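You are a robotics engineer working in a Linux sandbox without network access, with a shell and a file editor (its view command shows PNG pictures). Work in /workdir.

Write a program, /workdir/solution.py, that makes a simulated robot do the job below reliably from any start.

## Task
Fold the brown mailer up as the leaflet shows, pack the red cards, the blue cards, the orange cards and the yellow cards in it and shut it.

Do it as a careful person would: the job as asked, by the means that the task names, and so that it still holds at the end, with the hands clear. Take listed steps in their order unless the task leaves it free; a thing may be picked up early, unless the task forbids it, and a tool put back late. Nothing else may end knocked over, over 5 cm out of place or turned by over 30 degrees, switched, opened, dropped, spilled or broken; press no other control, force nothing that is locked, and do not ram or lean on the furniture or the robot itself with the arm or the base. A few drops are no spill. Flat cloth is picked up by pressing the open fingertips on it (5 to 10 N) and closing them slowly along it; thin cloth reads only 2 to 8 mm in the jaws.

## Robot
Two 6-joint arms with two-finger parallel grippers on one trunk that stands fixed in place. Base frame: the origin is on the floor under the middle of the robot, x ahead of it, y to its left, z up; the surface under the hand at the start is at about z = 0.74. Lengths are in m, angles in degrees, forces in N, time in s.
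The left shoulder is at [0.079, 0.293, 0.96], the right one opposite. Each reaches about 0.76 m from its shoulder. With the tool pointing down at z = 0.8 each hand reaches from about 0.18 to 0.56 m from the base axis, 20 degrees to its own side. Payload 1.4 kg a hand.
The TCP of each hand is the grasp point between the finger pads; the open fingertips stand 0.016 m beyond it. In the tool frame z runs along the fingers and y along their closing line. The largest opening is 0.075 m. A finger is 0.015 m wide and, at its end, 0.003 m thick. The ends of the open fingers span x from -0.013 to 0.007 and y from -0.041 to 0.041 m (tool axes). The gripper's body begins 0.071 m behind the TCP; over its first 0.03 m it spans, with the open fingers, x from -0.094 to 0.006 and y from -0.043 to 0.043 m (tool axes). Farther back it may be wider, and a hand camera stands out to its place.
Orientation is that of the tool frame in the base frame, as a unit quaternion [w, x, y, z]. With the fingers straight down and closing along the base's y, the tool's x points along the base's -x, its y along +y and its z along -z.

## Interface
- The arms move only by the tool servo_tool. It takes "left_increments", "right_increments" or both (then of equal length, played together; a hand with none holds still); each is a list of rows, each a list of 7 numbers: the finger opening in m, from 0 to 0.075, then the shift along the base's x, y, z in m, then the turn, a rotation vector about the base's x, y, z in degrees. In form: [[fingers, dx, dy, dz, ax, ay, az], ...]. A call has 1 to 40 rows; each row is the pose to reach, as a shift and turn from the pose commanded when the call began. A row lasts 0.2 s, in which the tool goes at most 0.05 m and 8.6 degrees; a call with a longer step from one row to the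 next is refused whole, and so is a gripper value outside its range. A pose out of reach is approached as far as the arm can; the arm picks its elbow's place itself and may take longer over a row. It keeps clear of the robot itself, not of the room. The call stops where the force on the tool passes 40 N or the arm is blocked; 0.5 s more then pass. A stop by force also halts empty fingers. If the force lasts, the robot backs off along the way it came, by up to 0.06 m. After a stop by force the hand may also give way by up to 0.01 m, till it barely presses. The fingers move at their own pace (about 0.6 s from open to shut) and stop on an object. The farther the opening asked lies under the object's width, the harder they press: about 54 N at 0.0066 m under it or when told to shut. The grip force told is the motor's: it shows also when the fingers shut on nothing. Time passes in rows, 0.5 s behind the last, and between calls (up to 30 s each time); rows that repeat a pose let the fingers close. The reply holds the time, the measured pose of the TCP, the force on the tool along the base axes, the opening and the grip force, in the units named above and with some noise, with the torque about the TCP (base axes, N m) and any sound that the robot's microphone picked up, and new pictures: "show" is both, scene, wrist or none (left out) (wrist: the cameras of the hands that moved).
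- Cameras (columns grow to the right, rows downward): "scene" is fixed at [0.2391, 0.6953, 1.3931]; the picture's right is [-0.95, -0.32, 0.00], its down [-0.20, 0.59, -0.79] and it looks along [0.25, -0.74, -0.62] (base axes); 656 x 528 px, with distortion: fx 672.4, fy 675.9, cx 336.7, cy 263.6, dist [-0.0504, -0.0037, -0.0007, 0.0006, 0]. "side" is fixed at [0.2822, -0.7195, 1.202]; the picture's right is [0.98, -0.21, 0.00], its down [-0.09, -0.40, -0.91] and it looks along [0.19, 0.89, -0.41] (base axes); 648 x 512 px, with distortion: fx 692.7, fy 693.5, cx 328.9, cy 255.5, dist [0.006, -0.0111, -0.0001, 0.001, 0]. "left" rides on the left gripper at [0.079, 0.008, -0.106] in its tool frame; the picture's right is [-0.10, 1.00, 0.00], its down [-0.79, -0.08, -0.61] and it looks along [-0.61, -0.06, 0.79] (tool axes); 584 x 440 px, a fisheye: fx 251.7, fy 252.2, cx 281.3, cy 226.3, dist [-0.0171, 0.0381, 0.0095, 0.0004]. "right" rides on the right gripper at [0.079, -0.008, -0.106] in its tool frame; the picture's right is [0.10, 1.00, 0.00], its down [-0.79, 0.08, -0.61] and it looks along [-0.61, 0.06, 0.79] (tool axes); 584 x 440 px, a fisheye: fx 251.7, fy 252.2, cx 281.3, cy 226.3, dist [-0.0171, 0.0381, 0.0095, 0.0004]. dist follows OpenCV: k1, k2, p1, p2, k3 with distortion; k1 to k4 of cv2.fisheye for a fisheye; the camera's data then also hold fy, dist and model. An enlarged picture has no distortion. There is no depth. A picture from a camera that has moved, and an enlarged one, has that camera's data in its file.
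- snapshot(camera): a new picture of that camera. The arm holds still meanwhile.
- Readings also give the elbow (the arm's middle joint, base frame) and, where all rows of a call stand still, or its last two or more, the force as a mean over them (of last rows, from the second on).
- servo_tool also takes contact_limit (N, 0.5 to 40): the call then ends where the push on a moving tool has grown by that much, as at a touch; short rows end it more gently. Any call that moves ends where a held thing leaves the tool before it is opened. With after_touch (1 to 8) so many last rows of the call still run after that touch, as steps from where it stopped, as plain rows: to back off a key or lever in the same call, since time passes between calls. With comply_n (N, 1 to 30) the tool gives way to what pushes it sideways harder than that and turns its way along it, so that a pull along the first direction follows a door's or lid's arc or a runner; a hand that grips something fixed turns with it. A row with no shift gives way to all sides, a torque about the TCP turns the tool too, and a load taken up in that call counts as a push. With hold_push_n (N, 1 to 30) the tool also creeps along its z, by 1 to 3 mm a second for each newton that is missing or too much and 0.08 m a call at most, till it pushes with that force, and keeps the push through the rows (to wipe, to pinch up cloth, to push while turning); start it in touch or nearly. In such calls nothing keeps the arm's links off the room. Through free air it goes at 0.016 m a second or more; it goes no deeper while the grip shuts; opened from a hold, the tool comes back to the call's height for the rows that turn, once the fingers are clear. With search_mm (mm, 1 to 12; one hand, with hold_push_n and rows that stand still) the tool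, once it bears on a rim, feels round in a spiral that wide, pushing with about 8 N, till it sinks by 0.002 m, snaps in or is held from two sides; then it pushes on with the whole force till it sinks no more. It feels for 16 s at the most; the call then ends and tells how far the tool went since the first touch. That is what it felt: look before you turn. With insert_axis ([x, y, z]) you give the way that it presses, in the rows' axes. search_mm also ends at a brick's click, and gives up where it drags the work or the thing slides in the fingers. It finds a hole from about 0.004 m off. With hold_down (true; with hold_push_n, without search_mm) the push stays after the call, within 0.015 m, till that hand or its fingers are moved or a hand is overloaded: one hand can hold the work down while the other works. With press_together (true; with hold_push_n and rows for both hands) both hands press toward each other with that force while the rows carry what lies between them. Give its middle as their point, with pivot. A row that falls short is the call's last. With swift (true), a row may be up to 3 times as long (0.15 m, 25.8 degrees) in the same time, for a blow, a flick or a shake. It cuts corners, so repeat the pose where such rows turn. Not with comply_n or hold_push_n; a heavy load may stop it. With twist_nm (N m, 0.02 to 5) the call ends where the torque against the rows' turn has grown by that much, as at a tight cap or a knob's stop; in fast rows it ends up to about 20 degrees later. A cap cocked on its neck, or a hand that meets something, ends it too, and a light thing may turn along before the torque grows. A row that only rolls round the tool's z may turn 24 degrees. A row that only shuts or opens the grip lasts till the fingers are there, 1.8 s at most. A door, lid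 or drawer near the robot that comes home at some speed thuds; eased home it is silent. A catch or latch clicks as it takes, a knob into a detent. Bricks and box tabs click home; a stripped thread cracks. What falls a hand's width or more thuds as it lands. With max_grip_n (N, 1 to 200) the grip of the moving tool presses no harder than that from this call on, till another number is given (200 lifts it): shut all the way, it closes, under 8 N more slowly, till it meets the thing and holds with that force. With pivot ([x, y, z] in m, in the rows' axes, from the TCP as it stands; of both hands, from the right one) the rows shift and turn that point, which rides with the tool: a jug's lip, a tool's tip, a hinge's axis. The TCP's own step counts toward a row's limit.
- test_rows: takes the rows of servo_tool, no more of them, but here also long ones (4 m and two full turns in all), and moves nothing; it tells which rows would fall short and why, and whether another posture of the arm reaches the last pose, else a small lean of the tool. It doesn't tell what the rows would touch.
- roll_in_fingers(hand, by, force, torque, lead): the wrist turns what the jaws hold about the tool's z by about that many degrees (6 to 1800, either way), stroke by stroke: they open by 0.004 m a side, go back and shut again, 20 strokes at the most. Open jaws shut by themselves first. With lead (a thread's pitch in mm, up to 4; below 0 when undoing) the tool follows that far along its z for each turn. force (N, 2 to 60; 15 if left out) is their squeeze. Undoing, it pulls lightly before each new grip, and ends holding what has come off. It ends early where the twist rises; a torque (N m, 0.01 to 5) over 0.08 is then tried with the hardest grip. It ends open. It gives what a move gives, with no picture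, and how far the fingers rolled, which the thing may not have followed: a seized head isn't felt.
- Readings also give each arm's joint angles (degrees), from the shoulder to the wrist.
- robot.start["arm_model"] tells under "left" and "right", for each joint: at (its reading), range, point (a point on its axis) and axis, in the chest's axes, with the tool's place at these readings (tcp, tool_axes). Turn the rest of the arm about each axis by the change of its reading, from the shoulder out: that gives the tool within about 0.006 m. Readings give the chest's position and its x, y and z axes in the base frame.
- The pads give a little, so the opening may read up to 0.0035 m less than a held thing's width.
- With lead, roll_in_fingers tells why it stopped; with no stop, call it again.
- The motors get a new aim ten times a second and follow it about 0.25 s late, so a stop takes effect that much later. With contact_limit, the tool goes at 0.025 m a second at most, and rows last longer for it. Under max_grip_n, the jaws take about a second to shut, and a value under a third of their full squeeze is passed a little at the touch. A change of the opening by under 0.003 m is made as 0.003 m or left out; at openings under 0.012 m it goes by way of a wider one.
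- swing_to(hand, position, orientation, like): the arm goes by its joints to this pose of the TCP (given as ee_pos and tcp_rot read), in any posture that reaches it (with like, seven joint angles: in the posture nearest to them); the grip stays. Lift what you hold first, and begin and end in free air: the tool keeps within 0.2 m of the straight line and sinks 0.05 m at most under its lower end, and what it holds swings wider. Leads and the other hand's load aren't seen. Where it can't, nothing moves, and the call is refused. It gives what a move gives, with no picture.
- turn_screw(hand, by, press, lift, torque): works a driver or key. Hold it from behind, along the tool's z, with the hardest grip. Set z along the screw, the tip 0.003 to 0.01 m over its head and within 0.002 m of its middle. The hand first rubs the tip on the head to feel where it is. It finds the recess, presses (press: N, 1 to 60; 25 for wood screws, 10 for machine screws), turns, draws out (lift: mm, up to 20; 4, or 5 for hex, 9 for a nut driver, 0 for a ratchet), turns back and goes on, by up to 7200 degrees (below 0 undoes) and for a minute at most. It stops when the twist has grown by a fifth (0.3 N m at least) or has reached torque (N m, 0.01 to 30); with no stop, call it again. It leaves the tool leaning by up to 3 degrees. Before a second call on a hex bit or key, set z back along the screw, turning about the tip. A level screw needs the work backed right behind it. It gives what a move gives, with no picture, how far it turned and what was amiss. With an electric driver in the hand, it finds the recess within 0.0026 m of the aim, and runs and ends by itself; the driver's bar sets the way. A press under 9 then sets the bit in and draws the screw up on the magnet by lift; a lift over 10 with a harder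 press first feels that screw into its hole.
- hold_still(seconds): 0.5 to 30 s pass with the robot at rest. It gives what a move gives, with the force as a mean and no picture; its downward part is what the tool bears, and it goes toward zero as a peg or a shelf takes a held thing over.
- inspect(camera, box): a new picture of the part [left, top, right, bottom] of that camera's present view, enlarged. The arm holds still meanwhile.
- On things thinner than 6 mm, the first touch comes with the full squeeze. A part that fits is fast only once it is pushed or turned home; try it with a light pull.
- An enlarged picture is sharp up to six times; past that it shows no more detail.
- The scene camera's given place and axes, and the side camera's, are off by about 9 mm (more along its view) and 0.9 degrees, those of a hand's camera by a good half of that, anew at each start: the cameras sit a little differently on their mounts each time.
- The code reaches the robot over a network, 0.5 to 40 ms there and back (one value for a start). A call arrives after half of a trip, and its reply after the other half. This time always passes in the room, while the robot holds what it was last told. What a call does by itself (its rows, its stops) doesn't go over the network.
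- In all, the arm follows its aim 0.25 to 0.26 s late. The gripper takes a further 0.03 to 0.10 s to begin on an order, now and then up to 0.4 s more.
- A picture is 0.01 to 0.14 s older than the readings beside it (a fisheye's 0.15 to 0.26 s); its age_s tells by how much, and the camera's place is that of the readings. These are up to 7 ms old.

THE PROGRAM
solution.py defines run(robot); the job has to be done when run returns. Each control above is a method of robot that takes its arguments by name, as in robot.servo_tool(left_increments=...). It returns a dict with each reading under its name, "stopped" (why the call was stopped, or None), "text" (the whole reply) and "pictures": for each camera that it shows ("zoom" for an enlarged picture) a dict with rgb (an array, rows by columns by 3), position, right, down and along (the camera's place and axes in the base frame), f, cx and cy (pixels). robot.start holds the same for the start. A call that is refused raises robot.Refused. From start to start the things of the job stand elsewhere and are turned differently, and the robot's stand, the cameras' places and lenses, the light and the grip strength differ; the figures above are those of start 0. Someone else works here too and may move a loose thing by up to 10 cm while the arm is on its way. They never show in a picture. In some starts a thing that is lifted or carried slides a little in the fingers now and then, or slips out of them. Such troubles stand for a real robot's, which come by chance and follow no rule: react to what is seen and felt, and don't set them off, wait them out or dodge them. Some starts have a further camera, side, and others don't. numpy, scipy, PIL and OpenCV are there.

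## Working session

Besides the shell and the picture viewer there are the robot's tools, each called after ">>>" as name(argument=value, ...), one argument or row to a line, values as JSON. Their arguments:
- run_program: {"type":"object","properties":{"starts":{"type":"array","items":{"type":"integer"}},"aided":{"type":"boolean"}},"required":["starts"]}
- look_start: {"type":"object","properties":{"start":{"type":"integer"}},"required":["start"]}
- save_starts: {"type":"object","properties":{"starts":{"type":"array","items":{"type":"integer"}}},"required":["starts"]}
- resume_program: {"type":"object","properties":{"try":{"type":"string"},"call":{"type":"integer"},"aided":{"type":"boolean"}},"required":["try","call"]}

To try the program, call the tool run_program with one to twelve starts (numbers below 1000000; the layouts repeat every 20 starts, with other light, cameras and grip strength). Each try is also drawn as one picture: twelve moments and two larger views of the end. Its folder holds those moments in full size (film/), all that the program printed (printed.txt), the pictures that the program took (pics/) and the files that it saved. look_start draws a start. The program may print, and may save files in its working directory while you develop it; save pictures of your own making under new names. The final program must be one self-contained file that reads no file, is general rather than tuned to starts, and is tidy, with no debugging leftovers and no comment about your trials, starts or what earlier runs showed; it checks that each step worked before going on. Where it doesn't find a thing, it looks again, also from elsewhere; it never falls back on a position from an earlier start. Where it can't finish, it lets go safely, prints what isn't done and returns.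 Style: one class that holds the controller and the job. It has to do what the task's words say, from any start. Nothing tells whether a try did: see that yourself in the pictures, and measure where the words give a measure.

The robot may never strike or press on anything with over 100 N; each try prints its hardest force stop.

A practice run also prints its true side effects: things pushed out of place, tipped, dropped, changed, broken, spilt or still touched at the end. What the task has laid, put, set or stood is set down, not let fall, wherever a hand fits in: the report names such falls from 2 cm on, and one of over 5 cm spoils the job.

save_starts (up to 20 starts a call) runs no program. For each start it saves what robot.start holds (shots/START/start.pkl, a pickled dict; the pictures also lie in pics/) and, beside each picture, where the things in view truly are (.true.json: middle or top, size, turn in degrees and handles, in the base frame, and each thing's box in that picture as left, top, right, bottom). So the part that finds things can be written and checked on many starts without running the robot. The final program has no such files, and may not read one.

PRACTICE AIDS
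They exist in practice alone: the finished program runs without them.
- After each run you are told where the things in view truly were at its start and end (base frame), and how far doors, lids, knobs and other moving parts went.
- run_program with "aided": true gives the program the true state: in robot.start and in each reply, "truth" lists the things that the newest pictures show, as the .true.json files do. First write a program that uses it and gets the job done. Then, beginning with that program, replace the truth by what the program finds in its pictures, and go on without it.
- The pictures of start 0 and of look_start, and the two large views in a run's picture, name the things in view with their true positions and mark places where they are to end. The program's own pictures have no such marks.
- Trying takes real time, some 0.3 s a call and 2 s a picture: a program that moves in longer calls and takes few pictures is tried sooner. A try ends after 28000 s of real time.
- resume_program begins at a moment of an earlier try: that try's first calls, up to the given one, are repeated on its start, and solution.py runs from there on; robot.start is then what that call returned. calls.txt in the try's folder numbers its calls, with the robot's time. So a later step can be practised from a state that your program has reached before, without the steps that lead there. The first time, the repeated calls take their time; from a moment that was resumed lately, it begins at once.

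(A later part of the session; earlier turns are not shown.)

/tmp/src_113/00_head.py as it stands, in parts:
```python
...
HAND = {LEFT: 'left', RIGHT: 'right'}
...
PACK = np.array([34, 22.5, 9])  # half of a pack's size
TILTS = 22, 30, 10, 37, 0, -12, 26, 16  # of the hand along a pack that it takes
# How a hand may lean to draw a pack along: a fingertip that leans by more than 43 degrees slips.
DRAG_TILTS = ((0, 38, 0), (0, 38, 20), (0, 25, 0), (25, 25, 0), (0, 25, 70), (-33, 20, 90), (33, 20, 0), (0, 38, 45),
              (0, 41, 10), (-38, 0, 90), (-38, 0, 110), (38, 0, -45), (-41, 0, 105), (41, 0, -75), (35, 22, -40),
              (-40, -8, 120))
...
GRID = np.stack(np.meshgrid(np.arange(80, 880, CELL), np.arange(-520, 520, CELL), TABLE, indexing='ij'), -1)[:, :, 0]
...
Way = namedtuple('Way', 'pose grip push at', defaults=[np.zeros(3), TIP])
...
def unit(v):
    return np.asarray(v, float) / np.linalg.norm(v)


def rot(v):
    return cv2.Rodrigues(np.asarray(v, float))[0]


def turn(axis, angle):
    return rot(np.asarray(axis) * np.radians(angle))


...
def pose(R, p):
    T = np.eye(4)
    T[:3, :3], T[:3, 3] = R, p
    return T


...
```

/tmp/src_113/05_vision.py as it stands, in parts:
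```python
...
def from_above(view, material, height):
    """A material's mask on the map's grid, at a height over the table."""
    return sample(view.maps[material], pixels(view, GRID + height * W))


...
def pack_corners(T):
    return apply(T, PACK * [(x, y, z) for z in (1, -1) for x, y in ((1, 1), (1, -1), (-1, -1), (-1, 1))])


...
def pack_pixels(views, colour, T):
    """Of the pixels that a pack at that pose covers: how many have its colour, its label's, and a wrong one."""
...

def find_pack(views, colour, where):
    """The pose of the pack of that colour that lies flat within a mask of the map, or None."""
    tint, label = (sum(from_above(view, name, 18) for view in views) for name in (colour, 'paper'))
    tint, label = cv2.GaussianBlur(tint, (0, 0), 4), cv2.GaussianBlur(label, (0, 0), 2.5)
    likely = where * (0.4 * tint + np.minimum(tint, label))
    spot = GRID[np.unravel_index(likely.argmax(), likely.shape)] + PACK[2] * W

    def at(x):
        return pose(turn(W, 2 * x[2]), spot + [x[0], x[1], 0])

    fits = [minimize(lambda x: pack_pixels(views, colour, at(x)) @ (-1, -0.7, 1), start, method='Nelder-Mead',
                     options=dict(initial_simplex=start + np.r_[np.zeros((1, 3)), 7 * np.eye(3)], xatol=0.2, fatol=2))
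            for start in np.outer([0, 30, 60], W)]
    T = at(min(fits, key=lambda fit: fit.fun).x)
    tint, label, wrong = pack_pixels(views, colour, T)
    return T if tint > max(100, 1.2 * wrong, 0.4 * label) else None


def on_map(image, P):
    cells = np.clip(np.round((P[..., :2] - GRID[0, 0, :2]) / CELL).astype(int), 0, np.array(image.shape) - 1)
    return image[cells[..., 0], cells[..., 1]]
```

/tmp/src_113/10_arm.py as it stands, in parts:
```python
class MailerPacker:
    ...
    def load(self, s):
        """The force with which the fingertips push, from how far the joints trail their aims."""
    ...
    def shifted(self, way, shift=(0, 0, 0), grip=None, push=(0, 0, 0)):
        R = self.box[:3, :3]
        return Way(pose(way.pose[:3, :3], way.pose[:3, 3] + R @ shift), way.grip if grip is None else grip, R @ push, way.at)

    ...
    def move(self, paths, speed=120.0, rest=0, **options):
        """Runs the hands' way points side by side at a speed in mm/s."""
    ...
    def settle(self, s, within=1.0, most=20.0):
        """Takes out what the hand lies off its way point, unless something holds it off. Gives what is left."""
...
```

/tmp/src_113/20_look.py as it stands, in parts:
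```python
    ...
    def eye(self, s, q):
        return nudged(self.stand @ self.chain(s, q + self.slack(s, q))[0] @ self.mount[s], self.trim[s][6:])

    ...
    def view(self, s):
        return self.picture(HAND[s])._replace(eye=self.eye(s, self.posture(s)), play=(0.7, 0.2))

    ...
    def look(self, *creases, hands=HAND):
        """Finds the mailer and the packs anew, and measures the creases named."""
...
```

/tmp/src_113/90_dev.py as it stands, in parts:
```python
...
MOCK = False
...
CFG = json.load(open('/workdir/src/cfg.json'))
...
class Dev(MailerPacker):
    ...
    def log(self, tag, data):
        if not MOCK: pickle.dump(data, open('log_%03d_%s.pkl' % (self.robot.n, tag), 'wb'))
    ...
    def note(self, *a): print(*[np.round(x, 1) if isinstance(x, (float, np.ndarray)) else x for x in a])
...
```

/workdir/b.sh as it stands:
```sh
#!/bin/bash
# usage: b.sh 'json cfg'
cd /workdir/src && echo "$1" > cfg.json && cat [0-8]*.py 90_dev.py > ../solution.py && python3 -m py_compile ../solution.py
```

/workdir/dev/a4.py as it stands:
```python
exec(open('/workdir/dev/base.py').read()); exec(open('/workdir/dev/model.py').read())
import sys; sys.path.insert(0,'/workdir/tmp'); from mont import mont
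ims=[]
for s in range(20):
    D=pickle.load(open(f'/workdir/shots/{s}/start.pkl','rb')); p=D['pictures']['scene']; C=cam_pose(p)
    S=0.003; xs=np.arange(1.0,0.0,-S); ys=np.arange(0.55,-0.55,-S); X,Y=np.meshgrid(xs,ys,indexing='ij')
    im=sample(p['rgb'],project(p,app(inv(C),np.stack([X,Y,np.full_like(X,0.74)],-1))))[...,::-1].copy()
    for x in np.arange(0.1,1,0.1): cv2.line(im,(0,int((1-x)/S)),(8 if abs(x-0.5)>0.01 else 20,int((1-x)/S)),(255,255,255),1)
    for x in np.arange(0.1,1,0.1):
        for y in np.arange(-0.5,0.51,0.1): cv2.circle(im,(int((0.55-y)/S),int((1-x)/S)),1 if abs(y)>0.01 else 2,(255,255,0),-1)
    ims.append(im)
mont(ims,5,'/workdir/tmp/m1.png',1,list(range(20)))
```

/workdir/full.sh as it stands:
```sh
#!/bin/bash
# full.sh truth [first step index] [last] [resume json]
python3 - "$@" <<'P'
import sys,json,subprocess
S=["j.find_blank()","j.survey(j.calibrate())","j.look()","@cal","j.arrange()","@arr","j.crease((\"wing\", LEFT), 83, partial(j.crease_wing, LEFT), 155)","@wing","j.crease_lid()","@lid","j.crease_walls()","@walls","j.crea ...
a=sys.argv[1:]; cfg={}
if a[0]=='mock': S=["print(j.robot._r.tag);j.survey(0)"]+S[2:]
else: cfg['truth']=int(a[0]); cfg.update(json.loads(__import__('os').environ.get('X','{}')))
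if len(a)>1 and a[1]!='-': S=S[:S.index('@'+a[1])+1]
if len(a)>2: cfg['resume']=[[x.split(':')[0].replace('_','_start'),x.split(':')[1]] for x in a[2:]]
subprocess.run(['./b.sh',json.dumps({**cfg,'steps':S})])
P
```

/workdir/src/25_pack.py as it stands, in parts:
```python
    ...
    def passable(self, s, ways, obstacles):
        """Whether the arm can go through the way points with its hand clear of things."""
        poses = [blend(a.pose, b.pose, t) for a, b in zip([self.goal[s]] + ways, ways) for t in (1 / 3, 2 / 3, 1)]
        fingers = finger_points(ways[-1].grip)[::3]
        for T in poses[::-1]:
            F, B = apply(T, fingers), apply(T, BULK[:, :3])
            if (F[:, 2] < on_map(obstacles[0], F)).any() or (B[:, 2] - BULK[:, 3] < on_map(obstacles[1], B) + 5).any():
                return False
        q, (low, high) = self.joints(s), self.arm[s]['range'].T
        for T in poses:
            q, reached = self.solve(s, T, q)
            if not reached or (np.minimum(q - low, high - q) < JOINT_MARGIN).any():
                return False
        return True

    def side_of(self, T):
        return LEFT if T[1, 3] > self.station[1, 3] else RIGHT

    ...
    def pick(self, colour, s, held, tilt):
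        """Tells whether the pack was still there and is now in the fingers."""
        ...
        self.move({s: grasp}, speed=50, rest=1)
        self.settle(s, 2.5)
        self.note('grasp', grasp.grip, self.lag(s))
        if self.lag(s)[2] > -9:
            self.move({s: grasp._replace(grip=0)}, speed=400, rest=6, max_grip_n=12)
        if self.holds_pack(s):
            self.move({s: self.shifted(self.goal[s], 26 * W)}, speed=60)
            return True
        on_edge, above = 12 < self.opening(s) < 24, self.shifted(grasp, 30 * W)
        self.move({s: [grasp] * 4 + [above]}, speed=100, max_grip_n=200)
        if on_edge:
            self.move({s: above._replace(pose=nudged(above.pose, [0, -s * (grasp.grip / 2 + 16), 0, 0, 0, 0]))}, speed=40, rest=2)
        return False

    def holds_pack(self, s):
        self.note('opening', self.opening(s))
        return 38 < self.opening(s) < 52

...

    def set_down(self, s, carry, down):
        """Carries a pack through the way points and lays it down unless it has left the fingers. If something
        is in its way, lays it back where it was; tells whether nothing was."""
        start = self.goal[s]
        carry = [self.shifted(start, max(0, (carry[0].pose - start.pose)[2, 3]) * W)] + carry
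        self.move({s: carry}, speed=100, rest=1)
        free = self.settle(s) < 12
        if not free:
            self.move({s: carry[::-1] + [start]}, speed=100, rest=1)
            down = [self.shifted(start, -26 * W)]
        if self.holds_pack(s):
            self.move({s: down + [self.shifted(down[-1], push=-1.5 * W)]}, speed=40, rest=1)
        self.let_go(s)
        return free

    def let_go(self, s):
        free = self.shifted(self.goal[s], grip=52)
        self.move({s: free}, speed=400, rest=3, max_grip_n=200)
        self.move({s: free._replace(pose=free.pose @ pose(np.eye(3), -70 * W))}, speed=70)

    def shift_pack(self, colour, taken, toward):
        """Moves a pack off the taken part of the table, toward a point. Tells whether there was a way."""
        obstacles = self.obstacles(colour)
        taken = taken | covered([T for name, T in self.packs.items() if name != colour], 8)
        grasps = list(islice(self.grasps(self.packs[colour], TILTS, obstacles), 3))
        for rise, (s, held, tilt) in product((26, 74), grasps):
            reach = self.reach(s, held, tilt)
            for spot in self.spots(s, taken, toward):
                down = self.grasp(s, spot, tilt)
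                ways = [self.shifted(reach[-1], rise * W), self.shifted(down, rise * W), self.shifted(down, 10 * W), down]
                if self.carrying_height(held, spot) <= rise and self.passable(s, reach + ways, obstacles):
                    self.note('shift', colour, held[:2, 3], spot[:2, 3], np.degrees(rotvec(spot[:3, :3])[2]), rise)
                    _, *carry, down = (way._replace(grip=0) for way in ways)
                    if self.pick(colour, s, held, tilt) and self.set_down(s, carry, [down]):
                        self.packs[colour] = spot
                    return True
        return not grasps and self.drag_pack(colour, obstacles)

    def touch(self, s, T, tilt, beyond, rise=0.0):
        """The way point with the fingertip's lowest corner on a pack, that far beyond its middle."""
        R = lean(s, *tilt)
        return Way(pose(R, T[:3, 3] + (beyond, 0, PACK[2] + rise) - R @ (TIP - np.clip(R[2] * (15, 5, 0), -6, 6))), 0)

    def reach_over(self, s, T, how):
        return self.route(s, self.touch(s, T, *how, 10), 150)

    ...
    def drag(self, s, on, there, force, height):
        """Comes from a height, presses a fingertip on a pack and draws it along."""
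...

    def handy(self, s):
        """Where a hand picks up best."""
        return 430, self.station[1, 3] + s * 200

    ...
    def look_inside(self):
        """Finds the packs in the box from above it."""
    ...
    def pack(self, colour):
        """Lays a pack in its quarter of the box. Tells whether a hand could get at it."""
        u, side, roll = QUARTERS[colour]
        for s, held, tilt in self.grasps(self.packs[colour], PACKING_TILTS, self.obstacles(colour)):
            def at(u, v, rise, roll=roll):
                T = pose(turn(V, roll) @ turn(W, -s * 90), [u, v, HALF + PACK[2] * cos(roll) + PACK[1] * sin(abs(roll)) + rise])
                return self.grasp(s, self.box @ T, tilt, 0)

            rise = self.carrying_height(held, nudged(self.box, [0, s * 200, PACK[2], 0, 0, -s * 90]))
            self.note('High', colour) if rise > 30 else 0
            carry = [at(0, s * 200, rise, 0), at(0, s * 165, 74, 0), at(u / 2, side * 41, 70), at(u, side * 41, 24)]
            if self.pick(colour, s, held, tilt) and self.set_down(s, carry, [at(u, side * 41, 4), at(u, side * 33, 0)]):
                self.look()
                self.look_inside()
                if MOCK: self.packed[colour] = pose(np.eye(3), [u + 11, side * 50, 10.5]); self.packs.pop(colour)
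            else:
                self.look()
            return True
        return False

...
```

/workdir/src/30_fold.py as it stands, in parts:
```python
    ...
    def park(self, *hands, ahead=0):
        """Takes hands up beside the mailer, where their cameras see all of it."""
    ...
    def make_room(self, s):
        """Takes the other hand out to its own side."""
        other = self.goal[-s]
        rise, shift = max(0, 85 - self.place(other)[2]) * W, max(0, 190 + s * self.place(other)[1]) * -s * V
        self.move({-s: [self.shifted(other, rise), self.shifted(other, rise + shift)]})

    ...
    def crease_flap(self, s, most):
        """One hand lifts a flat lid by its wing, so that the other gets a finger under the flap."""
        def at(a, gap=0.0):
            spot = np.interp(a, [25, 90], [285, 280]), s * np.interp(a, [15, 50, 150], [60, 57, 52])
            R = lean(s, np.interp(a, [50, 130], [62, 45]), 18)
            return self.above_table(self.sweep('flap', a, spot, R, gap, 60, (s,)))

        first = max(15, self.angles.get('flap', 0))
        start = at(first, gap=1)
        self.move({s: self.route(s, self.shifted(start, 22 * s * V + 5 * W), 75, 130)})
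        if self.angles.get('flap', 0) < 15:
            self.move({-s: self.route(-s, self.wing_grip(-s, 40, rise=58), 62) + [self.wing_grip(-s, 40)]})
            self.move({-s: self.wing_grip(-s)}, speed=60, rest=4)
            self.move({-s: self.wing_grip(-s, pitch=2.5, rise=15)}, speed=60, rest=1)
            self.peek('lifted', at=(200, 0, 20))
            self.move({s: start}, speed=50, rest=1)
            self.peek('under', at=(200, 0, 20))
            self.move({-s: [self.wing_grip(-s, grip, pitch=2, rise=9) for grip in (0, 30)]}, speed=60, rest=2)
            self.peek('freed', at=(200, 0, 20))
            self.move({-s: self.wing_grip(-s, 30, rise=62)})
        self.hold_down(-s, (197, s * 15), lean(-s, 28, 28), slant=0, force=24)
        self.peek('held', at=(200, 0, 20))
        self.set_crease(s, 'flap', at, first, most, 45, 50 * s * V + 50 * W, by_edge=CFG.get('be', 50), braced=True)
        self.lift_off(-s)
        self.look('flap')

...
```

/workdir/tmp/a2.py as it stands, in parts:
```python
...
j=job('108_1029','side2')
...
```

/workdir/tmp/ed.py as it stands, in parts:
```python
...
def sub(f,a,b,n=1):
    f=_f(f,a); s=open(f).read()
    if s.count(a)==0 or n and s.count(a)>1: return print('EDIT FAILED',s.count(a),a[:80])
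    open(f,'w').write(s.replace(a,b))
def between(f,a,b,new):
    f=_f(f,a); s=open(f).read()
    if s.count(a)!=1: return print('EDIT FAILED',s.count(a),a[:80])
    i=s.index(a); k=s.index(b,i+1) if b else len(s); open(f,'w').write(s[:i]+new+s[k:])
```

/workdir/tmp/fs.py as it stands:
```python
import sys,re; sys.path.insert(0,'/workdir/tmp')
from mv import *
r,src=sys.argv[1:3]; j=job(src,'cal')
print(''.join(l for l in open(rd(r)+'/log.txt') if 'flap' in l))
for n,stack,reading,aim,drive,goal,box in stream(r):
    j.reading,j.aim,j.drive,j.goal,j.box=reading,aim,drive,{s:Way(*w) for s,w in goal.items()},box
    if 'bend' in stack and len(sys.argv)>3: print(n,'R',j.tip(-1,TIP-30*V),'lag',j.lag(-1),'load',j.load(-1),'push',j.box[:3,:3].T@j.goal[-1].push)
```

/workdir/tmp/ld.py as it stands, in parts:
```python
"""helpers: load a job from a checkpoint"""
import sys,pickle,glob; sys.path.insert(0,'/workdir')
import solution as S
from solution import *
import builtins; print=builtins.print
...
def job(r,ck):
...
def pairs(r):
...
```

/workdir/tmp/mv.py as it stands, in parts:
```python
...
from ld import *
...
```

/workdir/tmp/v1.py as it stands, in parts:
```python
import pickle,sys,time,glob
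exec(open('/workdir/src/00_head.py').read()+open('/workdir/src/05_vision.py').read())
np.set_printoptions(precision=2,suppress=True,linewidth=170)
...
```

```bash
cd /workdir && python3 tmp/fs.py 116_219 113_219 v; python3 tmp/fs.py 117_117 102_117 v; grep -h "B flap" runs/113_*/log.txt | cut -c1-220
```

```text
#180 t275 held: flap 24 off [6.7 1.8] 0.6 tilt 0
  B flap 21/1.2(-0,1) 29/2.2(0,1) 33=24/3.8(-2,1) 36/5.8(-3,1) 41/7.9(-4,1) 47=35/9.7(-5,2) 58/10.8(-6,2) 83/9.6(-13,1) 109=120/8.8(-15,1)
#206 look 0.84 at [283.  39.] -3 err [-5.7 -3.1] -0.4 flap 69 {flap}

181 R [288.6 -59.6   3.1] lag [-1.3 -0.4 -0. ] load [-0.2 -0.2  0.1] push [0. 0. 0.]
182 R [287.5 -58.7   3.7] lag [ 0.3 -0.8 -0.6] load [ 0.1 -0.1 -1. ] push [-0.5  0.5  1. ]
183 R [287.6 -58.2   4.7] lag [ 0.7 -0.8 -1.5] load [-0.6  0.2  0.9] push [-1.2  1.   1.8]
184 R [287.2 -57.7   4.8] lag [ 0.8 -0.7  1.8] load [-0.5  1.4  1.8] push [-2.   1.5  2.3]
186 R [286.5 -57.3   5.2] lag [ 1.2 -0.6  4. ] load [-2.3  1.   2.8] push [-3.3  2.2  3.2]
187 R [285.3 -56.5   7.6] lag [ 1.8 -1.2  3.6] load [-3.7  1.3  3.8] push [-4.8  3.   4.2]
188 R [282.7 -55.5  10. ] lag [ 3.5 -1.7  3.8] load [-4.9  2.3  4.6] push [-6.6  3.8  4.9]
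190 R [277.4 -54.8  14.5] lag [ 7.3 -1.9  2.6] load [-5.5  4.1  4.7] push [-8.6  4.6  5. ]
191 R [260.3 -55.1  18.1] lag [15.3 -0.7  8.4] load [-4.1  7.8  3.7] push [-9.7  4.2  2.2]
192 R [245.3 -54.1  18.7] lag [15.2 -1.4 15.4] load [-5.4  6.3  2. ] push [-9.1  2.7 -1.3]
#139 t225 held: flap 28 off [-2.2 -5.2] -1.1 tilt 0
  B flap 21/1.1(1,0) 26/2.3(-0,-1) 30=28/3.7(-2,-1) 33/5.5(-2,-1) 37/7.3(-3,0) 42=36/8.9(-4,0) 51/9.7(-6,-0) 68/9.4(-11,-1) 88=100/9.1(-17,-3) 105/9.3(-21,-4)
#156 t235 pressed: flap 119 off [-2.2 -5.2] -1.1 tilt 0
#166 look 0.79 at [287.  80.] 2 err [5.5 4.3] 0.8 flap 68 {flap}

140 R [288.  -60.2   3.5] lag [-0.8  0.2 -0.4] load [ 0.2  0.3 -0.1] push [0. 0. 0.]
141 R [287.9 -59.3   4.5] lag [-0.3 -0.2 -1.4] load [ 0.3  0.2 -1.2] push [-0.5  0.5  1. ]
142 R [287.5 -59.7   3.1] lag [ 0.5  0.8 -0.1] load [-0.4  0.6  1. ] push [-1.1  1.   1.7]
143 R [287.4 -59.4   3.5] lag [0.7 0.8 1.8] load [-0.4  1.7  1.6] push [-2.   1.5  2.4]
145 R [287.  -59.    4.4] lag [0.9 0.7 2.9] load [-1.4  2.   2.7] push [-3.   2.1  3.3]
146 R [286.2 -58.1   5.9] lag [ 1.5 -0.   3.1] load [-2.9  2.2  3.7] push [-4.3  2.9  4.3]
147 R [283.9 -57.8   8.1] lag [ 3.1 -0.   3.3] load [-3.6  3.4  4.4] push [-5.8  3.6  5.1]
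149 R [279.1 -57.4  12.9] lag [6.7 0.1 1.5] load [-3.7  5.4  4.2] push [-7.4  4.3  5.4]
150 R [271.6 -57.9  15.3] lag [8.2 1.4 8. ] load [-3.5  8.   4.2] push [-8.3  4.   2.9]
151 R [258.9 -59.   15.5] lag [10.2  3.  15.6] load [-3.6  8.1  2. ] push [-8.7  3.4  0.5]
153 R [250.3 -59.8  13.1] lag [ 8.   4.  22.1] load [-6.7  5.   2.3] push [-8.6  2.4 -1.6]
  B flap 24/0.5(1,-1) 30/1.7(-1,-2) 33/3.4(-3,-3) 37/5.3(-5,-2) 41/7.2(-6,-2) 51/8.2(-7,-1) 64/8.7(-7,-2) 83/8.1(-11,-3) 102/7.8(-15,-4) 118/7.8(-17,-6)
  B flap 26/0.0(-1,-3) 32/0.7(-3,-4) 37/2.0(-5,-4) 40/3.5(-8,-5) 44/5.1(-10,-5) 49/6.7(-13,-6) 56/8.1(-16,-7) 62/10.2(-20,-8) 72/11.8(-25,-10) 86/13.6(-31,-13) 176/4.2(-23,18)
  B flap 25/0.0(-1,-2) 31/0.9(-3,-3) 36/2.0(-7,-4) 40/3.4(-10,-5) 46/4.4(-13,-6) 53/5.3(-16,-7) 61/6.6(-21,-8) 96/3.6(-21,3) 136/0.0(-11,2)
  B flap 25/0.0(1,-4) 30/0.8(-1,-4) 34/1.9(-4,-5) 38/2.9(-7,-6) 44/3.7(-10,-6) 50/4.8(-14,-7) 58/5.6(-18,-7) 77/4.6(-27,-10) 127/0.0(-14,12)
  B flap 24/0.2(1,-3) 29/1.1(-2,-4) 33/2.2(-4,-5) 38/3.3(-7,-5) 43/4.3(-10,-5) 50/5.2(-14,-6) 57/6.6(-19,-7) 67/7.5(-24,-9) 131/0.8(-20,21)
  B flap 22/1.0(2,-1) 28/2.5(0,-1) 32/4.5(-2,-1) 35/6.9(-3,-1) 40/9.2(-4,-1) 51/10.3(-5,-0) 71/9.7(-9,-0) 93/9.5(-16,-1) 116/8.5(-11,2)
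  B flap 26/0.0(-1,-2) 32/0.7(-4,-3) 36/2.3(-6,-3) 39/4.1(-9,-3) 43/6.2(-10,-3) 49/7.7(-11,-3) 60/8.4(-11,-3) 75/8.7(-14,-4) 94/8.5(-18,-5) 111/8.6(-21,-7)
  B flap 23/0.6(1,-2) 28/1.7(-1,-2) 32/3.2(-3,-3) 35/5.1(-5,-3) 39/7.0(-6,-3) 44/8.9(-7,-2) 54/9.7(-7,-2) 72/9.0(-10,-3) 93/8.6(-16,-5) 110/8.4(-16,-5)
  B flap 26/0.1(0,-1) 31/1.0(-2,-3) 34/2.6(-4,-3) 36/4.7(-7,-3) 40/6.6(-9,-3) 46/8.2(-10,-3) 54/9.4(-11,-3) 68/9.8(-11,-3) 88/9.5(-16,-5) 107/9.4(-20,-6)
  B flap 23/0.5(-1,-2) 29/1.4(-2,-3) 33/2.9(-3,-3) 36/4.7(-5,-3) 40/6.6(-6,-2) 47/8.4(-7,-1) 59/9.0(-8,-0) 78/8.7(-11,-1) 99/8.5(-17,-3) 115/9.2(-20,-4)
  B flap 21/0.7(5,-5) 25/2.0(4,-5) 27/3.7(2,-5) 30/5.4(3,-5) 34/7.2(2,-5) 39/8.7(2,-4) 47/9.8(2,-4) 58/10.0(4,-4) 70/9.7(3,-5) 85/9.3(2,-4) 116/6.9(-5,2)
  B flap 23/0.5(2,-2) 28/1.5(0,-2) 31/3.1(-3,-3) 34/4.9(-4,-3) 36/7.0(-6,-2) 42/8.7(-6,-2) 51/9.6(-7,-2) 66/9.5(-9,-2) 87/8.9(-15,-4) 104/8.9(-19,-5) 121/8.9(-15,-7)
  B flap 26/0.4(0,0) 32/1.5(-2,-1) 35/3.5(-6,-2) 38/5.6(-7,-2) 43/7.5(-9,-2) 51/9.0(-10,-2) 62/9.6(-12,-3) 80/9.6(-15,-3) 100/9.5(-20,-5) 117/9.6(-18,-6)
  B flap 25/0.1(-1,-2) 31/1.1(-3,-3) 36/2.7(-5,-2) 40/4.9(-7,-3) 44/7.1(-8,-2) 52/9.1(-9,-2) 63/10.5(-9,-1) 80/10.7(-10,-2) 105/9.8(-15,-2) 123/9.7(-14,-4)
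  B flap 26/0.0(-0,-1) 33/0.9(-3,-1) 37/2.5(-5,-2) 41/4.5(-7,-2) 45/6.6(-10,-3) 52/8.5(-13,-3) 62/9.7(-14,-4) 76/10.6(-15,-4) 99/10.4(-19,-5) 117/10.7(-19,-6)
```

```bash
cd /workdir && python3 - <<'P'
import sys; sys.path.insert(0,'tmp'); from ed import *
sub('F',"50 * s * V + 50 * W, by_edge=CFG.get('be', 50), braced=True)","50 * s * V + 50 * W, limit=17, by_edge=50, braced=True)")
P
./full.sh 0 && python3 tmp/a4.py && sed -n '/side2/,$p' runs/113_start212/log.txt | cut -c1-200 | head -90
```

```text
[420.9 161.5 749. ] 106 1370 [1098.1 1176.5  551.7]
[415.8 166.6 762.5] 82 1357 [ 975.7 1110.2  396.3]
[409.4 183.1 774. ] 105 1846 [1335.4 1506.6  544.1]
[421.5 162.7 749. ] 107 1292 [1086.1 1127.9  583.2]
[416.  166.5 762.5] 83 1288 [ 971.7 1062.3  426.9]
[409.4 182.4 774. ] -74 1764 [1341.9 1438.4  584.8]
== checkpoint side2 call 500
plan red [708.4 251.3] [644.3 203.5] ((0, 41, 10), 3)
plan red [712.6 250.1] [641.6 286.9] ((-38, 0, 90), 3)
drag red
WARN moved red [642. 287.] [630. 290.] #512
#512 look 0.49 [408.5  65.6] 0.5  {}
plan orange [580.6 268. ] [426.  279.1] ((0, 38, 0), 3)
plan orange [582.3 268.5] [427.6 258.9] ((0, 38, 0), 3)
drag orange
#522 look 0.49 [408.7  66.1] 0.4  {}
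plan red [635.2 290.2] [480.4 282.1] ((0, 38, 0), 3)
plan red [634.8 291. ] [505.1 282.5] ((0, 38, 0), 3)
drag red
#532 look 0.48 [408.7  66.1] 0.5  {}
settle 3.8 2.3
inside
#563 look 0.47 [408.9  66.1] 0.5  {}
pick red 1 22 [2.4 0.1]
settle 3.1 2.3
grasp 74 [-0.4  0.3 -1.9]
opening 44.7
opening 44.7
settle 3.8 1.3
WARN moved red [509. 283.] [440.  99.] #580
#580 look 0.49 [408.9  66.3] 0.5  {}
inside ('red', [32.0, 37.0], 0)
pick blue -1 22 [ 1.8 -1.1]
settle 4.2 3.3
settle 3.3 4.0
settle 4.0 3.9
settle 3.7 3.2
settle 3.2 1.7
grasp 74 [1.  0.7 1.2]
opening 44.2
settle 2.6 1.2
opening 44.2
#605 look 0.47 [410.2  66. ] 1.1  {}
inside ('red', [33.0, 38.0], 0) ('blue', [41.0, -35.0], 0)
pick orange 1 22 [2.4 0.7]
settle 2.3 1.3
settle 2.7 0.9
grasp 74 [-0.7  0.5  0.2]
opening 44.5
NOTE 619 ['stopped in row 15 (left hand): the held thing left the tool; the commanded pose is now the measured one']
settle 2.9 3.1
settle 3.1 3.3
opening 0.0
WARN moved orange [428. 259.] [410. 233.] #630
#630 look 0.49 [409.9  66.3] 1.0  {}
settle 4.0 2.4
inside ('red', [33.0, 38.0], 0) ('blue', [42.0, -35.0], 0)
pick orange 1 22 [1.7 0.1]
grasp 74 [-0.1 -0.6 -1.7]
opening 44.7
NOTE 643 ['stopped in row 13 (left hand): the held thing left the tool; the commanded pose is now the measured one']
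settle 2.8 1.1
opening 0.0
WARN moved orange [412. 234.] [421. 162.] #651
#651 look 0.48 [409.9  65.8] 1.1  {}
settle 3.9 1.2
inside ('red', [33.0, 37.0], 0) ('blue', [42.0, -36.0], 0)
inside ('red', [33.0, 37.0], 1) ('blue', [42.0, -36.0], 0)
#686 look 0.47 [410.   65.7] 1.1  {}
inside ('red', [33.0, 37.0], 0) ('blue', [41.0, -36.0], 0)
#716 look 0.48 [410.2  65.2] 1.2  {}
inside ('red', [33.0, 38.0], 0) ('blue', [42.0, -35.0], 0)
#746 look 0.47 [409.9  65.5] 1.2  {}
inside ('red', [32.0, 37.0], 0) ('blue', [41.0, -36.0], 0)
#776 look 0.48 [409.8  65.5] 1.2  {}
SETBACK 776 j.pack_all() the orange cards are not in the mailer
END call 776 t 1427
```

View /workdir/tmp/m1.png

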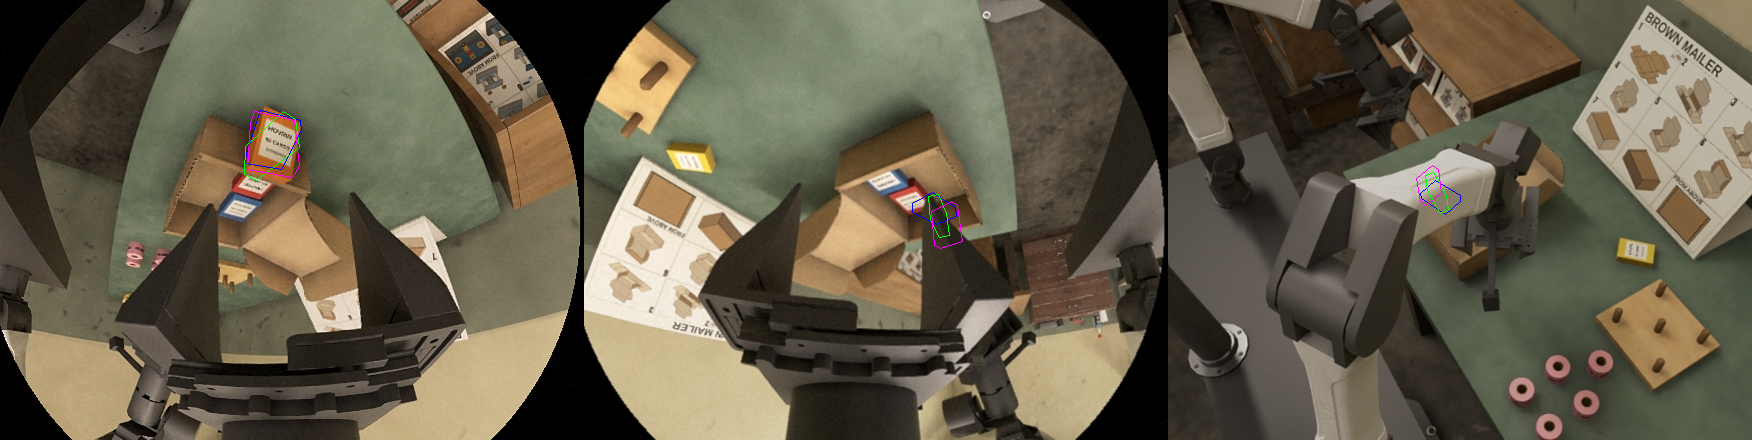

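```bash
cd /workdir && sed -i 's/^ST=.*/ST=np.eye(3),turn(U,90),turn(V,90),turn(V,65),turn(V,-65),turn(V,40),turn(V,-40)/' tmp/a4.py && time python3 tmp/a4.py; ls runs/113_start212 | head -30; grep -n "^6[0-5][0-9]" runs/113_start212/calls.txt | cut -c1-110 | sed -n '35,56p'
```

```text
[420.9 161.5 749. ] 106 1370 [1098.1 1176.5  551.7]
[415.8 166.6 762.5] 82 1357 [ 975.7 1110.2  396.3]
[409.4 183.1 774. ] 105 1846 [1335.4 1506.6  544.1]
[411.6 179.5 774.6] 93 2256 [1767.2 1342.5  450.5]
[411.6 179.5 774.6] -87 2257 [1766.3 1343.1  449.3]
[414.  175.  768.7] 102 2205 [1650.4 1306.6  360.3]
[413.9 175.1 768.7] 282 2205 [1648.9 1310.3  361.2]
[421.5 162.7 749. ] 107 1292 [1086.1 1127.9  583.2]
[416.  166.5 762.5] 83 1288 [ 971.7 1062.3  426.9]
[409.4 182.4 774. ] -74 1764 [1341.9 1438.4  584.8]
[411.9 180.  774.6] 90 2194 [1758.1 1292.6  468.7]
[412.1 180.  774.6] -90 2194 [1757.5 1292.4  468.3]
[414.5 175.3 768.7] 102 2141 [1649.  1250.7  383.2]
[414.4 175.2 768.7] -77 2141 [1647.2 1251.3  381.9]
calls.txt
ck_arr.pkl
ck_cal.pkl
ck_ears.pkl
ck_lid.pkl
ck_side1.pkl
ck_side2.pkl
ck_walls.pkl
ck_wing.pkl
film
film.png
log.txt
log_000_start.pkl
log_053_tour.pkl
log_054_map.pkl
log_058_look.pkl
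log_068_look.pkl
log_076_look.pkl
log_092_look.pkl
log_124_look.pkl
log_154_look.pkl
log_166_look.pkl
log_190_look.pkl
log_203_look.pkl
log_221_look.pkl
log_232_look.pkl
log_242_look.pkl
log_267_look.pkl
log_279_look.pkl
log_292_look.pkl
634:634 1233.4 s servo_tool
635:635 1234.3 s servo_tool
636:636 1235.5 s servo_tool
637:637 1238.2 s servo_tool
638:638 1238.2 s snapshot
639:639 1240.0 s servo_tool
640:640 1241.2 s servo_tool
641:641 1245.1 s servo_tool
642:642 1246.2 s servo_tool
643:643 1249.3 s servo_tool
644:644 1251.1 s servo_tool
645:645 1252.0 s servo_tool
646:646 1253.8 s servo_tool
647:647 1255.5 s servo_tool
648:648 1258.1 s servo_tool
649:649 1258.1 s snapshot
650:650 1258.1 s snapshot
651:651 1258.1 s snapshot
652:652 1259.8 s servo_tool
653:653 1263.0 s servo_tool
654:654 1263.0 s snapshot
655:655 1265.8 s servo_tool
real	0m1.883s
user	0m1.888s
sys	0m0.095s
```

```bash
cd /workdir && cat tmp/ed.py && python3 - <<'P'
import sys; sys.path.insert(0,'tmp'); from ed import *
between('V','def find_pack(','    tint, label, wrong = pack_pixels(views, colour, T)','''def find_pack(views, colour, where, stances=STANCES[:1]):
    """The pose of the pack of that colour within a mask of the map, or None. In doubt it lies flat."""
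    tint, label = (sum(from_above(view, name, 18) for view in views) for name in (colour, 'paper'))
    tint, label = cv2.GaussianBlur(tint, (0, 0), 4), cv2.GaussianBlur(label, (0, 0), 2.5)
    likely = where * (0.4 * tint + np.minimum(tint, label))
    spot = GRID[np.unravel_index(likely.argmax(), likely.shape)]

    def fit(stance, start):
        def at(x):
            return pose(turn(W, 2 * x[2]) @ R, spot + [x[0], x[1], np.abs(R[2]) @ PACK])

        R = rot(np.radians(stance))
        best = minimize(lambda x: pack_pixels(views, colour, at(x)) @ (-1, -0.7, 1), start, method='Nelder-Mead',
                        options=dict(initial_simplex=start + np.r_[np.zeros((1, 3)), 7 * np.eye(3)], xatol=0.2, fatol=2))
        return best.fun * (0.85 if any(stance) else 1), at(best.x)

    _, T = min((fit(stance, start) for stance in stances for start in np.outer([0, 30, 60], W)), key=lambda found: found[0])
''')
sub('H',"TILTS = 22,","STANCES = (0, 0, 0), (90, 0, 0), (0, 90, 0), (0, 55, 0), (0, -55, 0)  # of a pack: flat, on edge, on end, leaning\nTILTS = 22,") if False else None
s=open('src/00_head.py').read()
s=s.replace("\nTILTS = 22,","\nSTANCES = (0, 0, 0), (90, 0, 0), (0, 90, 0), (0, 55, 0), (0, -55, 0)  # of a pack: flat, on edge, on end, leaning\nTILTS = 22,")
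open('src/00_head.py','w').write(s)
P
grep -n "def find_pack" -A26 src/05_vision.py
```

```text
import glob
def _f(f,a):
    f='/workdir/src/%s.py'%{'F':'30_fold','A':'10_arm','P':'25_pack','L':'20_look','D':'90_dev','V':'05_vision','H':'00_head','C':'08_class'}.get(f,f)
    return ([g for g in [f]+sorted(glob.glob('/workdir/src/*.py')) if a in open(g).read()]+[f])[0]
def sub(f,a,b,n=1):
    f=_f(f,a); s=open(f).read()
    if s.count(a)==0 or n and s.count(a)>1: return print('EDIT FAILED',s.count(a),a[:80])
    open(f,'w').write(s.replace(a,b))
def between(f,a,b,new):
    f=_f(f,a); s=open(f).read()
    if s.count(a)!=1: return print('EDIT FAILED',s.count(a),a[:80])
    i=s.index(a); k=s.index(b,i+1) if b else len(s); open(f,'w').write(s[:i]+new+s[k:])
250:def find_pack(views, colour, where, stances=STANCES[:1]):
251-    """The pose of the pack of that colour within a mask of the map, or None. In doubt it lies flat."""
252-    tint, label = (sum(from_above(view, name, 18) for view in views) for name in (colour, 'paper'))
253-    tint, label = cv2.GaussianBlur(tint, (0, 0), 4), cv2.GaussianBlur(label, (0, 0), 2.5)
254-    likely = where * (0.4 * tint + np.minimum(tint, label))
255-    spot = GRID[np.unravel_index(likely.argmax(), likely.shape)]
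256-
257-    def fit(stance, start):
258-        def at(x):
259-            return pose(turn(W, 2 * x[2]) @ R, spot + [x[0], x[1], np.abs(R[2]) @ PACK])
260-
261-        R = rot(np.radians(stance))
262-        best = minimize(lambda x: pack_pixels(views, colour, at(x)) @ (-1, -0.7, 1), start, method='Nelder-Mead',
263-                        options=dict(initial_simplex=start + np.r_[np.zeros((1, 3)), 7 * np.eye(3)], xatol=0.2, fatol=2))
264-        return best.fun * (0.85 if any(stance) else 1), at(best.x)
265-
266-    _, T = min((fit(stance, start) for stance in stances for start in np.outer([0, 30, 60], W)), key=lambda found: found[0])
267-    tint, label, wrong = pack_pixels(views, colour, T)
268-    return T if tint > max(100, 1.2 * wrong, 0.4 * label) else None
269-
270-
271-def on_map(image, P):
272-    cells = np.clip(np.round((P[..., :2] - GRID[0, 0, :2]) / CELL).astype(int), 0, np.array(image.shape) - 1)
273-    return image[cells[..., 0], cells[..., 1]]
274-
275-
```

```bash
cd /workdir && python3 - <<'P'
import sys; sys.path.insert(0,'tmp'); from ed import *
between('P',"        on_edge, above = 12 <","        return False\n\n    def holds_pack","        self.move({s: [grasp] * 4 + [self.shifted(grasp, 30 * W)]}, speed=100, max_grip_n=200)\n")
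between('P',"    def set_down(","    def let_go(",'''    def set_down(self, s, carry, down):
        """Carries a pack through the way points and lays it down; if something is in its way, lays it back
        where it was. Tells whether it got there."""
        start = self.goal[s]
        carry = [self.shifted(start, max(0, (carry[0].pose - start.pose)[2, 3]) * W)] + carry
        self.move({s: carry}, speed=100, rest=1)
        free = self.settle(s) < 12
        if not free:
            self.move({s: carry[::-1] + [start]}, speed=100, rest=1)
            down = [self.shifted(start, -26 * W)]
        held = self.holds_pack(s)
        if held:
            self.move({s: down + [self.shifted(down[-1], push=-1.5 * W)]}, speed=40, rest=1)
        self.let_go(s)
        return free and held

''')
sub('P',"""                        self.packs[colour] = spot
""","""                        self.packs[colour] = spot
                    else:
                        self.lay_flat(colour)
""")
between('P',"            if self.pick(colour, s, held, tilt) and self.set_down(s, carry, [at(","            return True\n        return False\n\n    def misplaced",'''            if not (self.pick(colour, s, held, tilt) and self.set_down(s, carry, [at(u, side * 41, 4), at(u, side * 33, 0)])):
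                self.lay_flat(colour)
            self.look()
            self.look_inside()
            if MOCK: self.packed[colour] = pose(np.eye(3), [u + 11, side * 50, 10.5]); self.packs.pop(colour)
''')
sub('P',"    def handy(self, s):",'''    def lay_flat(self, colour):
        """Looks for a pack that got away, and draws it over by its top if it stands on an edge."""
        for _ in range(3):
            views = []
            for ahead in (80, 0):
                self.park(*HAND, ahead=ahead)
                views += [self.view(s) for s in HAND]
            self.log('flat', ([(v.picture, v.eye, v.play) for v in views], self.box, dict(self.angles), ()))
            T = find_pack(views, colour, self.table & (self.ground == 0), STANCES)
            self.note('WARN lay flat', colour, *(() if T is None else (T[:3, 3], T[:3, 2] * 10)), '#%d' % self.robot.n)
            if T is None or T[2, 2] > 0.9:
                return
            s, obstacles, corners = self.side_of(T), self.obstacles(colour), pack_corners(T)
            top, normal = corners[corners[:, 2] > T[2, 3]].mean(0) - PACK[2] * W, unit(T[:3, 2] * (1, 1, 0))
            landing = min((top + 35 * normal, top - 35 * normal),
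                          key=lambda P: 10 * on_map(obstacles[1], P) + np.linalg.norm(P[:2] - self.handy(s)))
            on, there = (pose(np.eye(3), top + t * (landing - top - 5 * W)) for t in (-0.15, 1.7))
            for tilt in DRAG_TILTS:
                if self.passable(s, self.reach_over(s, on, (tilt, 0)) + [self.touch(s, there, tilt, 0, 10)], obstacles):
                    self.make_room(s)
                    self.drag(s, self.touch(s, on, tilt, 0), self.touch(s, there, tilt, 0), 3, 150)
                    break

    def handy(self, s):''')
P
./b.sh '{"truth":0,"resume":[["113_start212","side2"]],"steps":["@side2","j.pack_all()","@packed"]}'
```

```text
(no output)
```

>>> resume_program(
  try="113_start212",
  call=500,
)

```text
start 212: the program ran to its end; ended at 1296 s after 169 calls; force stops 0; side effects: none; picture: runs/118_start212/film.png
truly, at the start (base frame, m): brown mailer middle [0.414, 0.023, 0.741], turned -80.0 degrees; red cards middle [0.701, 0.286, 0.749], turned -153.0 degrees; brown mailer inside top [0.418, 0.024, 0.743], turned -80.0 degrees; blue cards middle [0.578, -0.15, 0.749], turned -139.0 degrees; orange cards middle [0.571, 0.296, 0.749], turned 47.0 degrees; yellow cards middle [0.674, -0.137, 0.749], turned 44.0 degrees; brown mailer left wall top middle [0.388, 0.176, 0.741], turned to 0.0 degrees (shut 90.0, open 0.0); brown mailer left inner wall middle [0.383, 0.207, 0.741], turned to 0.0 degrees (shut 90.0, open 0.0); brown mailer left outer wall middle [0.394, 0.144, 0.741], turned to 0.0 degrees (shut 90.0, open 0.0); brown mailer left front ear middle [0.304, 0.125, 0.741], turned to -0.0 degrees (shut 90.0, open 0.0); brown mailer left back ear middle [0.485, 0.156, 0.741], turned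 to 0.0 degrees (shut 90.0, open 0.0); pink ticket roll middle [0.338, -0.333, 0.755], turned -65.0 degrees; brown mailer front wall middle [0.323, 0.008, 0.741], turned to 0.0 degrees (shut 90.0, open 0.0); pink ticket roll middle [0.41, -0.332, 0.755], turned -15.0 degrees; pink ticket roll middle [0.334, -0.26, 0.755], turned -90.0 degrees; brown mailer back wall middle [0.506, 0.039, 0.741], turned to -0.0 degrees (shut 90.0, open 0.0)
truly, at the end (base frame, m): brown mailer middle [0.412, 0.085, 0.741], turned -86.0 degrees; red cards middle [0.441, 0.127, 0.752], turned -177.0 degrees; brown mailer inside top [0.416, 0.086, 0.743], turned -86.0 degrees; blue cards middle [0.448, 0.052, 0.752], turned 3.0 degrees; orange cards middle [0.382, 0.12, 0.752], turned 4.0 degrees; yellow cards middle [0.387, 0.04, 0.752], turned -177.0 degrees; brown mailer right wall top middle [0.418, -0.005, 0.799], turned to 91.9 degrees (shut 90.0, open 0.0); brown mailer left wall top middle [0.406, 0.175, 0.799], turned to 93.9 degrees (shut 90.0, open 0.0); brown mailer right front ear middle [0.382, -0.007, 0.77], turned to 89.6 degrees (shut 90.0, open 0.0); brown mailer right outer wall middle [0.418, -0.008, 0.771], turned to 89.5 degrees (shut 90.0, open 0.0); brown mailer left front ear middle [0.37, 0.173, 0.77], turned to 89.6 degrees (shut 90.0, open 0.0); brown mailer left outer wall middle [0.406, 0.179, 0.771], turned to 89.5 degrees (shut 90.0, open 0.0); brown mailer right inner wall middle [0.418, -0.001, 0.771], turned to 87.4 degrees (shut 90.0, open 0.0); brown mailer left inner wall middle [0.406, 0.172, 0.771], turned to 85.4 degrees (shut 90.0, open 0.0); brown mailer right back ear middle [0.454, -0.002, 0.77], turned to 89.6 degrees (shut 90.0, open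 0.0); brown mailer left back ear middle [0.442, 0.178, 0.77], turned to 89.6 degrees (shut 90.0, open 0.0)
truly, parts that move: brown mailer left wall top turns from 90 (shut) to 0 (open) degrees: 0 at the start, 0 to 98.2 on the way, 93.9 at the end; brown mailer left inner wall turns from 90 (shut) to 0 (open) degrees: 0 at the start, -0.1 to 104.2 on the way, 85.4 at the end; brown mailer left outer wall turns from 90 (shut) to 0 (open) degrees: 0 at the start, -0.1 to 89.9 on the way, 89.5 at the end; brown mailer left front ear turns from 90 (shut) to 0 (open) degrees: -0 at the start, -14 to 153.5 on the way, 89.6 at the end; brown mailer left back ear turns from 90 (shut) to 0 (open) degrees: 0 at the start, -5.6 to 146.6 on the way, 89.6 at the end; brown mailer front wall turns from 90 (shut) to 0 (open) degrees: 0 at the start, 0 to 141.4 on the way, 89.3 at the end; brown mailer back wall turns from 90 (shut) to 0 (open) degrees: -0 at the start, -0 to 137.4 on the way, 89.1 at the end; brown mailer right front ear turns from 90 (shut) to 0 (open) degrees: -0 at the start, -14 to 154.1 on the way, 89.6 at the end
END call 669 t 1296
```

```bash
cd /workdir && grep -v "^settle\|^opening" runs/118_start212/log.txt | cut -c1-200 | tail -32
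```

```text
drag orange
#522 look 0.49 [408.9  66.3] 0.5  {}
plan red [637.6 290.9] [510.1 265.7] ((0, 38, 0), 3)
plan red [637.7 291.1] [507.9 283.6] ((0, 38, 0), 3)
drag red
#532 look 0.49 [408.9  66.1] 0.5  {}
inside
#563 look 0.47 [408.7  65.9] 0.5  {}
pick red 1 22 [2.9 0.4]
grasp 74 [-0.4  2.2  1.1]
WARN moved red [512. 285.] [444. 103.] #580
#580 look 0.47 [409.2  66.1] 0.5  {}
inside ('red', [36.0, 42.0], -1)
pick blue -1 22 [ 2.1 -0.9]
grasp 74 [ 1.1  1.  -1.1]
#604 look 0.48 [409.   66.2] 0.6  {}
inside ('red', [35.0, 41.0], -1) ('blue', [38.0, -35.0], -1)
pick orange 1 22 [ 3.1 -1.5]
grasp 74 [ 0.7  1.  -0.6]
WARN moved orange [430. 258.] [382.  88.] #623
#623 look 0.49 [408.9  66.1] 0.5  {}
inside ('red', [36.0, 42.0], -1) ('blue', [38.0, -35.0], -1) ('orange', [-25.0, 37.0], 1)
plan yellow [ 659.4 -169.3] [ 456.8 -138.3] ((0, 38, 0), 3)
plan yellow [ 658.7 -170. ] [ 456.  -139.2] ((0, 38, 0), 3)
drag yellow
#644 look 0.49 [408.9  66.3] 0.5  {}
pick yellow -1 22 [ 0.6 -2.9]
grasp 74 [ 0.   0.8 -1.3]
#665 look 0.50 [409.1  66.5] 0.5  {}
inside ('red', [36.0, 41.0], -1) ('blue', [38.0, -35.0], -1) ('orange', [-25.0, 37.0], 1) ('yellow', [-24.0, -44.0], 0)
== checkpoint packed call 669
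END call 669 t 1296
```

```bash
cd /workdir && cat > src/x1.txt <<'P'
f = open('/workdir/runs/113_start212/moves.pkl', 'rb')
while True:
    n, stack, reading, aim, drive, goal, box = pickle.load(f)
    if n == 647: break
j.aim, j.drive, j.goal, j.box = aim, drive, {s: Way(*w) for s, w in goal.items()}, box
n, stack, reading, j.aim, *_ = pickle.load(f)
j.robot.n = 647
j.packed = {'red': pose(turn(W, 90), [33, 38, 8]), 'blue': pose(turn(W, 90), [42, -35, 8])}; j.packs.pop('red'); j.packs.pop('blue')
j.packs['orange'] = pose(np.eye(3), [412, 234, 749])
j.lay_flat('orange'); j.look(); j.look_inside()
P
./b.sh '{"truth":0,"resume":[["113_start212","side2"]],"steps":["@side2","<x1.txt","j.pack_all()","@packed"]}'
```

```text
(no output)
```

>>> resume_program(
  try="113_start212",
  call=647,
)

```text
start 212: the program ran to its end; ended at 1363 s after 66 calls; force stops 1, the hardest at 50 N; side effects: none; picture: runs/119_start212/film.png
truly, at the start (base frame, m): brown mailer middle [0.414, 0.023, 0.741], turned -80.0 degrees; red cards middle [0.701, 0.286, 0.749], turned -153.0 degrees; brown mailer inside top [0.418, 0.024, 0.743], turned -80.0 degrees; blue cards middle [0.578, -0.15, 0.749], turned -139.0 degrees; orange cards middle [0.571, 0.296, 0.749], turned 47.0 degrees; yellow cards middle [0.674, -0.137, 0.749], turned 44.0 degrees; brown mailer left wall top middle [0.388, 0.176, 0.741], turned to 0.0 degrees (shut 90.0, open 0.0); brown mailer left inner wall middle [0.383, 0.207, 0.741], turned to 0.0 degrees (shut 90.0, open 0.0); brown mailer left outer wall middle [0.394, 0.144, 0.741], turned to 0.0 degrees (shut 90.0, open 0.0); brown mailer left front ear middle [0.304, 0.125, 0.741], turned to -0.0 degrees (shut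 90.0, open 0.0); brown mailer left back ear middle [0.485, 0.156, 0.741], turned to 0.0 degrees (shut 90.0, open 0.0); pink ticket roll middle [0.338, -0.333, 0.755], turned -65.0 degrees; brown mailer front wall middle [0.323, 0.008, 0.741], turned to 0.0 degrees (shut 90.0, open 0.0); pink ticket roll middle [0.41, -0.332, 0.755], turned -15.0 degrees; pink ticket roll middle [0.334, -0.26, 0.755], turned -90.0 degrees; brown mailer back wall middle [0.506, 0.039, 0.741], turned to -0.0 degrees (shut 90.0, open 0.0)
truly, at the end (base frame, m): brown mailer middle [0.387, 0.08, 0.741], turned -92.0 degrees; red cards middle [0.422, 0.118, 0.752], turned -176.0 degrees; brown mailer inside top [0.391, 0.08, 0.743], turned -92.0 degrees; blue cards middle [0.405, -0.119, 0.749], turned -76.0 degrees; orange cards middle [0.364, 0.112, 0.752], turned -1.0 degrees; yellow cards middle [0.358, 0.041, 0.752], turned 178.0 degrees; brown mailer right wall top middle [0.384, -0.01, 0.799], turned to 91.8 degrees (shut 90.0, open 0.0); brown mailer left wall top middle [0.39, 0.17, 0.799], turned to 93.4 degrees (shut 90.0, open 0.0); brown mailer left front ear middle [0.354, 0.171, 0.77], turned to 89.6 degrees (shut 90.0, open 0.0); brown mailer left outer wall middle [0.39, 0.174, 0.771], turned to 89.5 degrees (shut 90.0, open 0.0); brown mailer right outer wall middle [0.384, -0.013, 0.771], turned to 89.5 degrees (shut 90.0, open 0.0); brown mailer left inner wall middle [0.39, 0.166, 0.771], turned to 85.8 degrees (shut 90.0, open 0.0); brown mailer right inner wall middle [0.385, -0.006, 0.771], turned to 87.5 degrees (shut 90.0, open 0.0); brown mailer right back ear middle [0.42, -0.011, 0.769], turned to 89.6 degrees (shut 90.0, open 0.0); brown mailer right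 lid wing middle [0.505, -0.003, 0.838], turned to 95.9 degrees (shut 90.0, open 0.0); brown mailer left lid wing middle [0.509, 0.158, 0.838], turned to 90.0 degrees (shut 90.0, open 0.0)
truly, parts that move: brown mailer left wall top turns from 90 (shut) to 0 (open) degrees: 0 at the start, 0 to 95 on the way, 93.4 at the end; brown mailer left inner wall turns from 90 (shut) to 0 (open) degrees: 0 at the start, 0 to 85.8 on the way, 85.8 at the end; brown mailer left outer wall turns from 90 (shut) to 0 (open) degrees: 0 at the start, 0 to 90.4 on the way, 89.5 at the end; brown mailer left front ear turns from 90 (shut) to 0 (open) degrees: -0 at the start, -0 to 89.6 on the way, 89.6 at the end; brown mailer left back ear turns from 90 (shut) to 0 (open) degrees: 0 at the start, 0 to 89.6 on the way, 89.6 at the end; brown mailer front wall turns from 90 (shut) to 0 (open) degrees: 0 at the start, 0 to 89.4 on the way, 89.2 at the end; brown mailer back wall turns from 90 (shut) to 0 (open) degrees: -0 at the start, -0 to 89.6 on the way, 89.6 at the end; brown mailer right wall top turns from 90 (shut) to 0 (open) degrees: 91.9 at the start, 91.8 to 91.9 on the way, 91.8 at the end
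END call 713 t 1363
```

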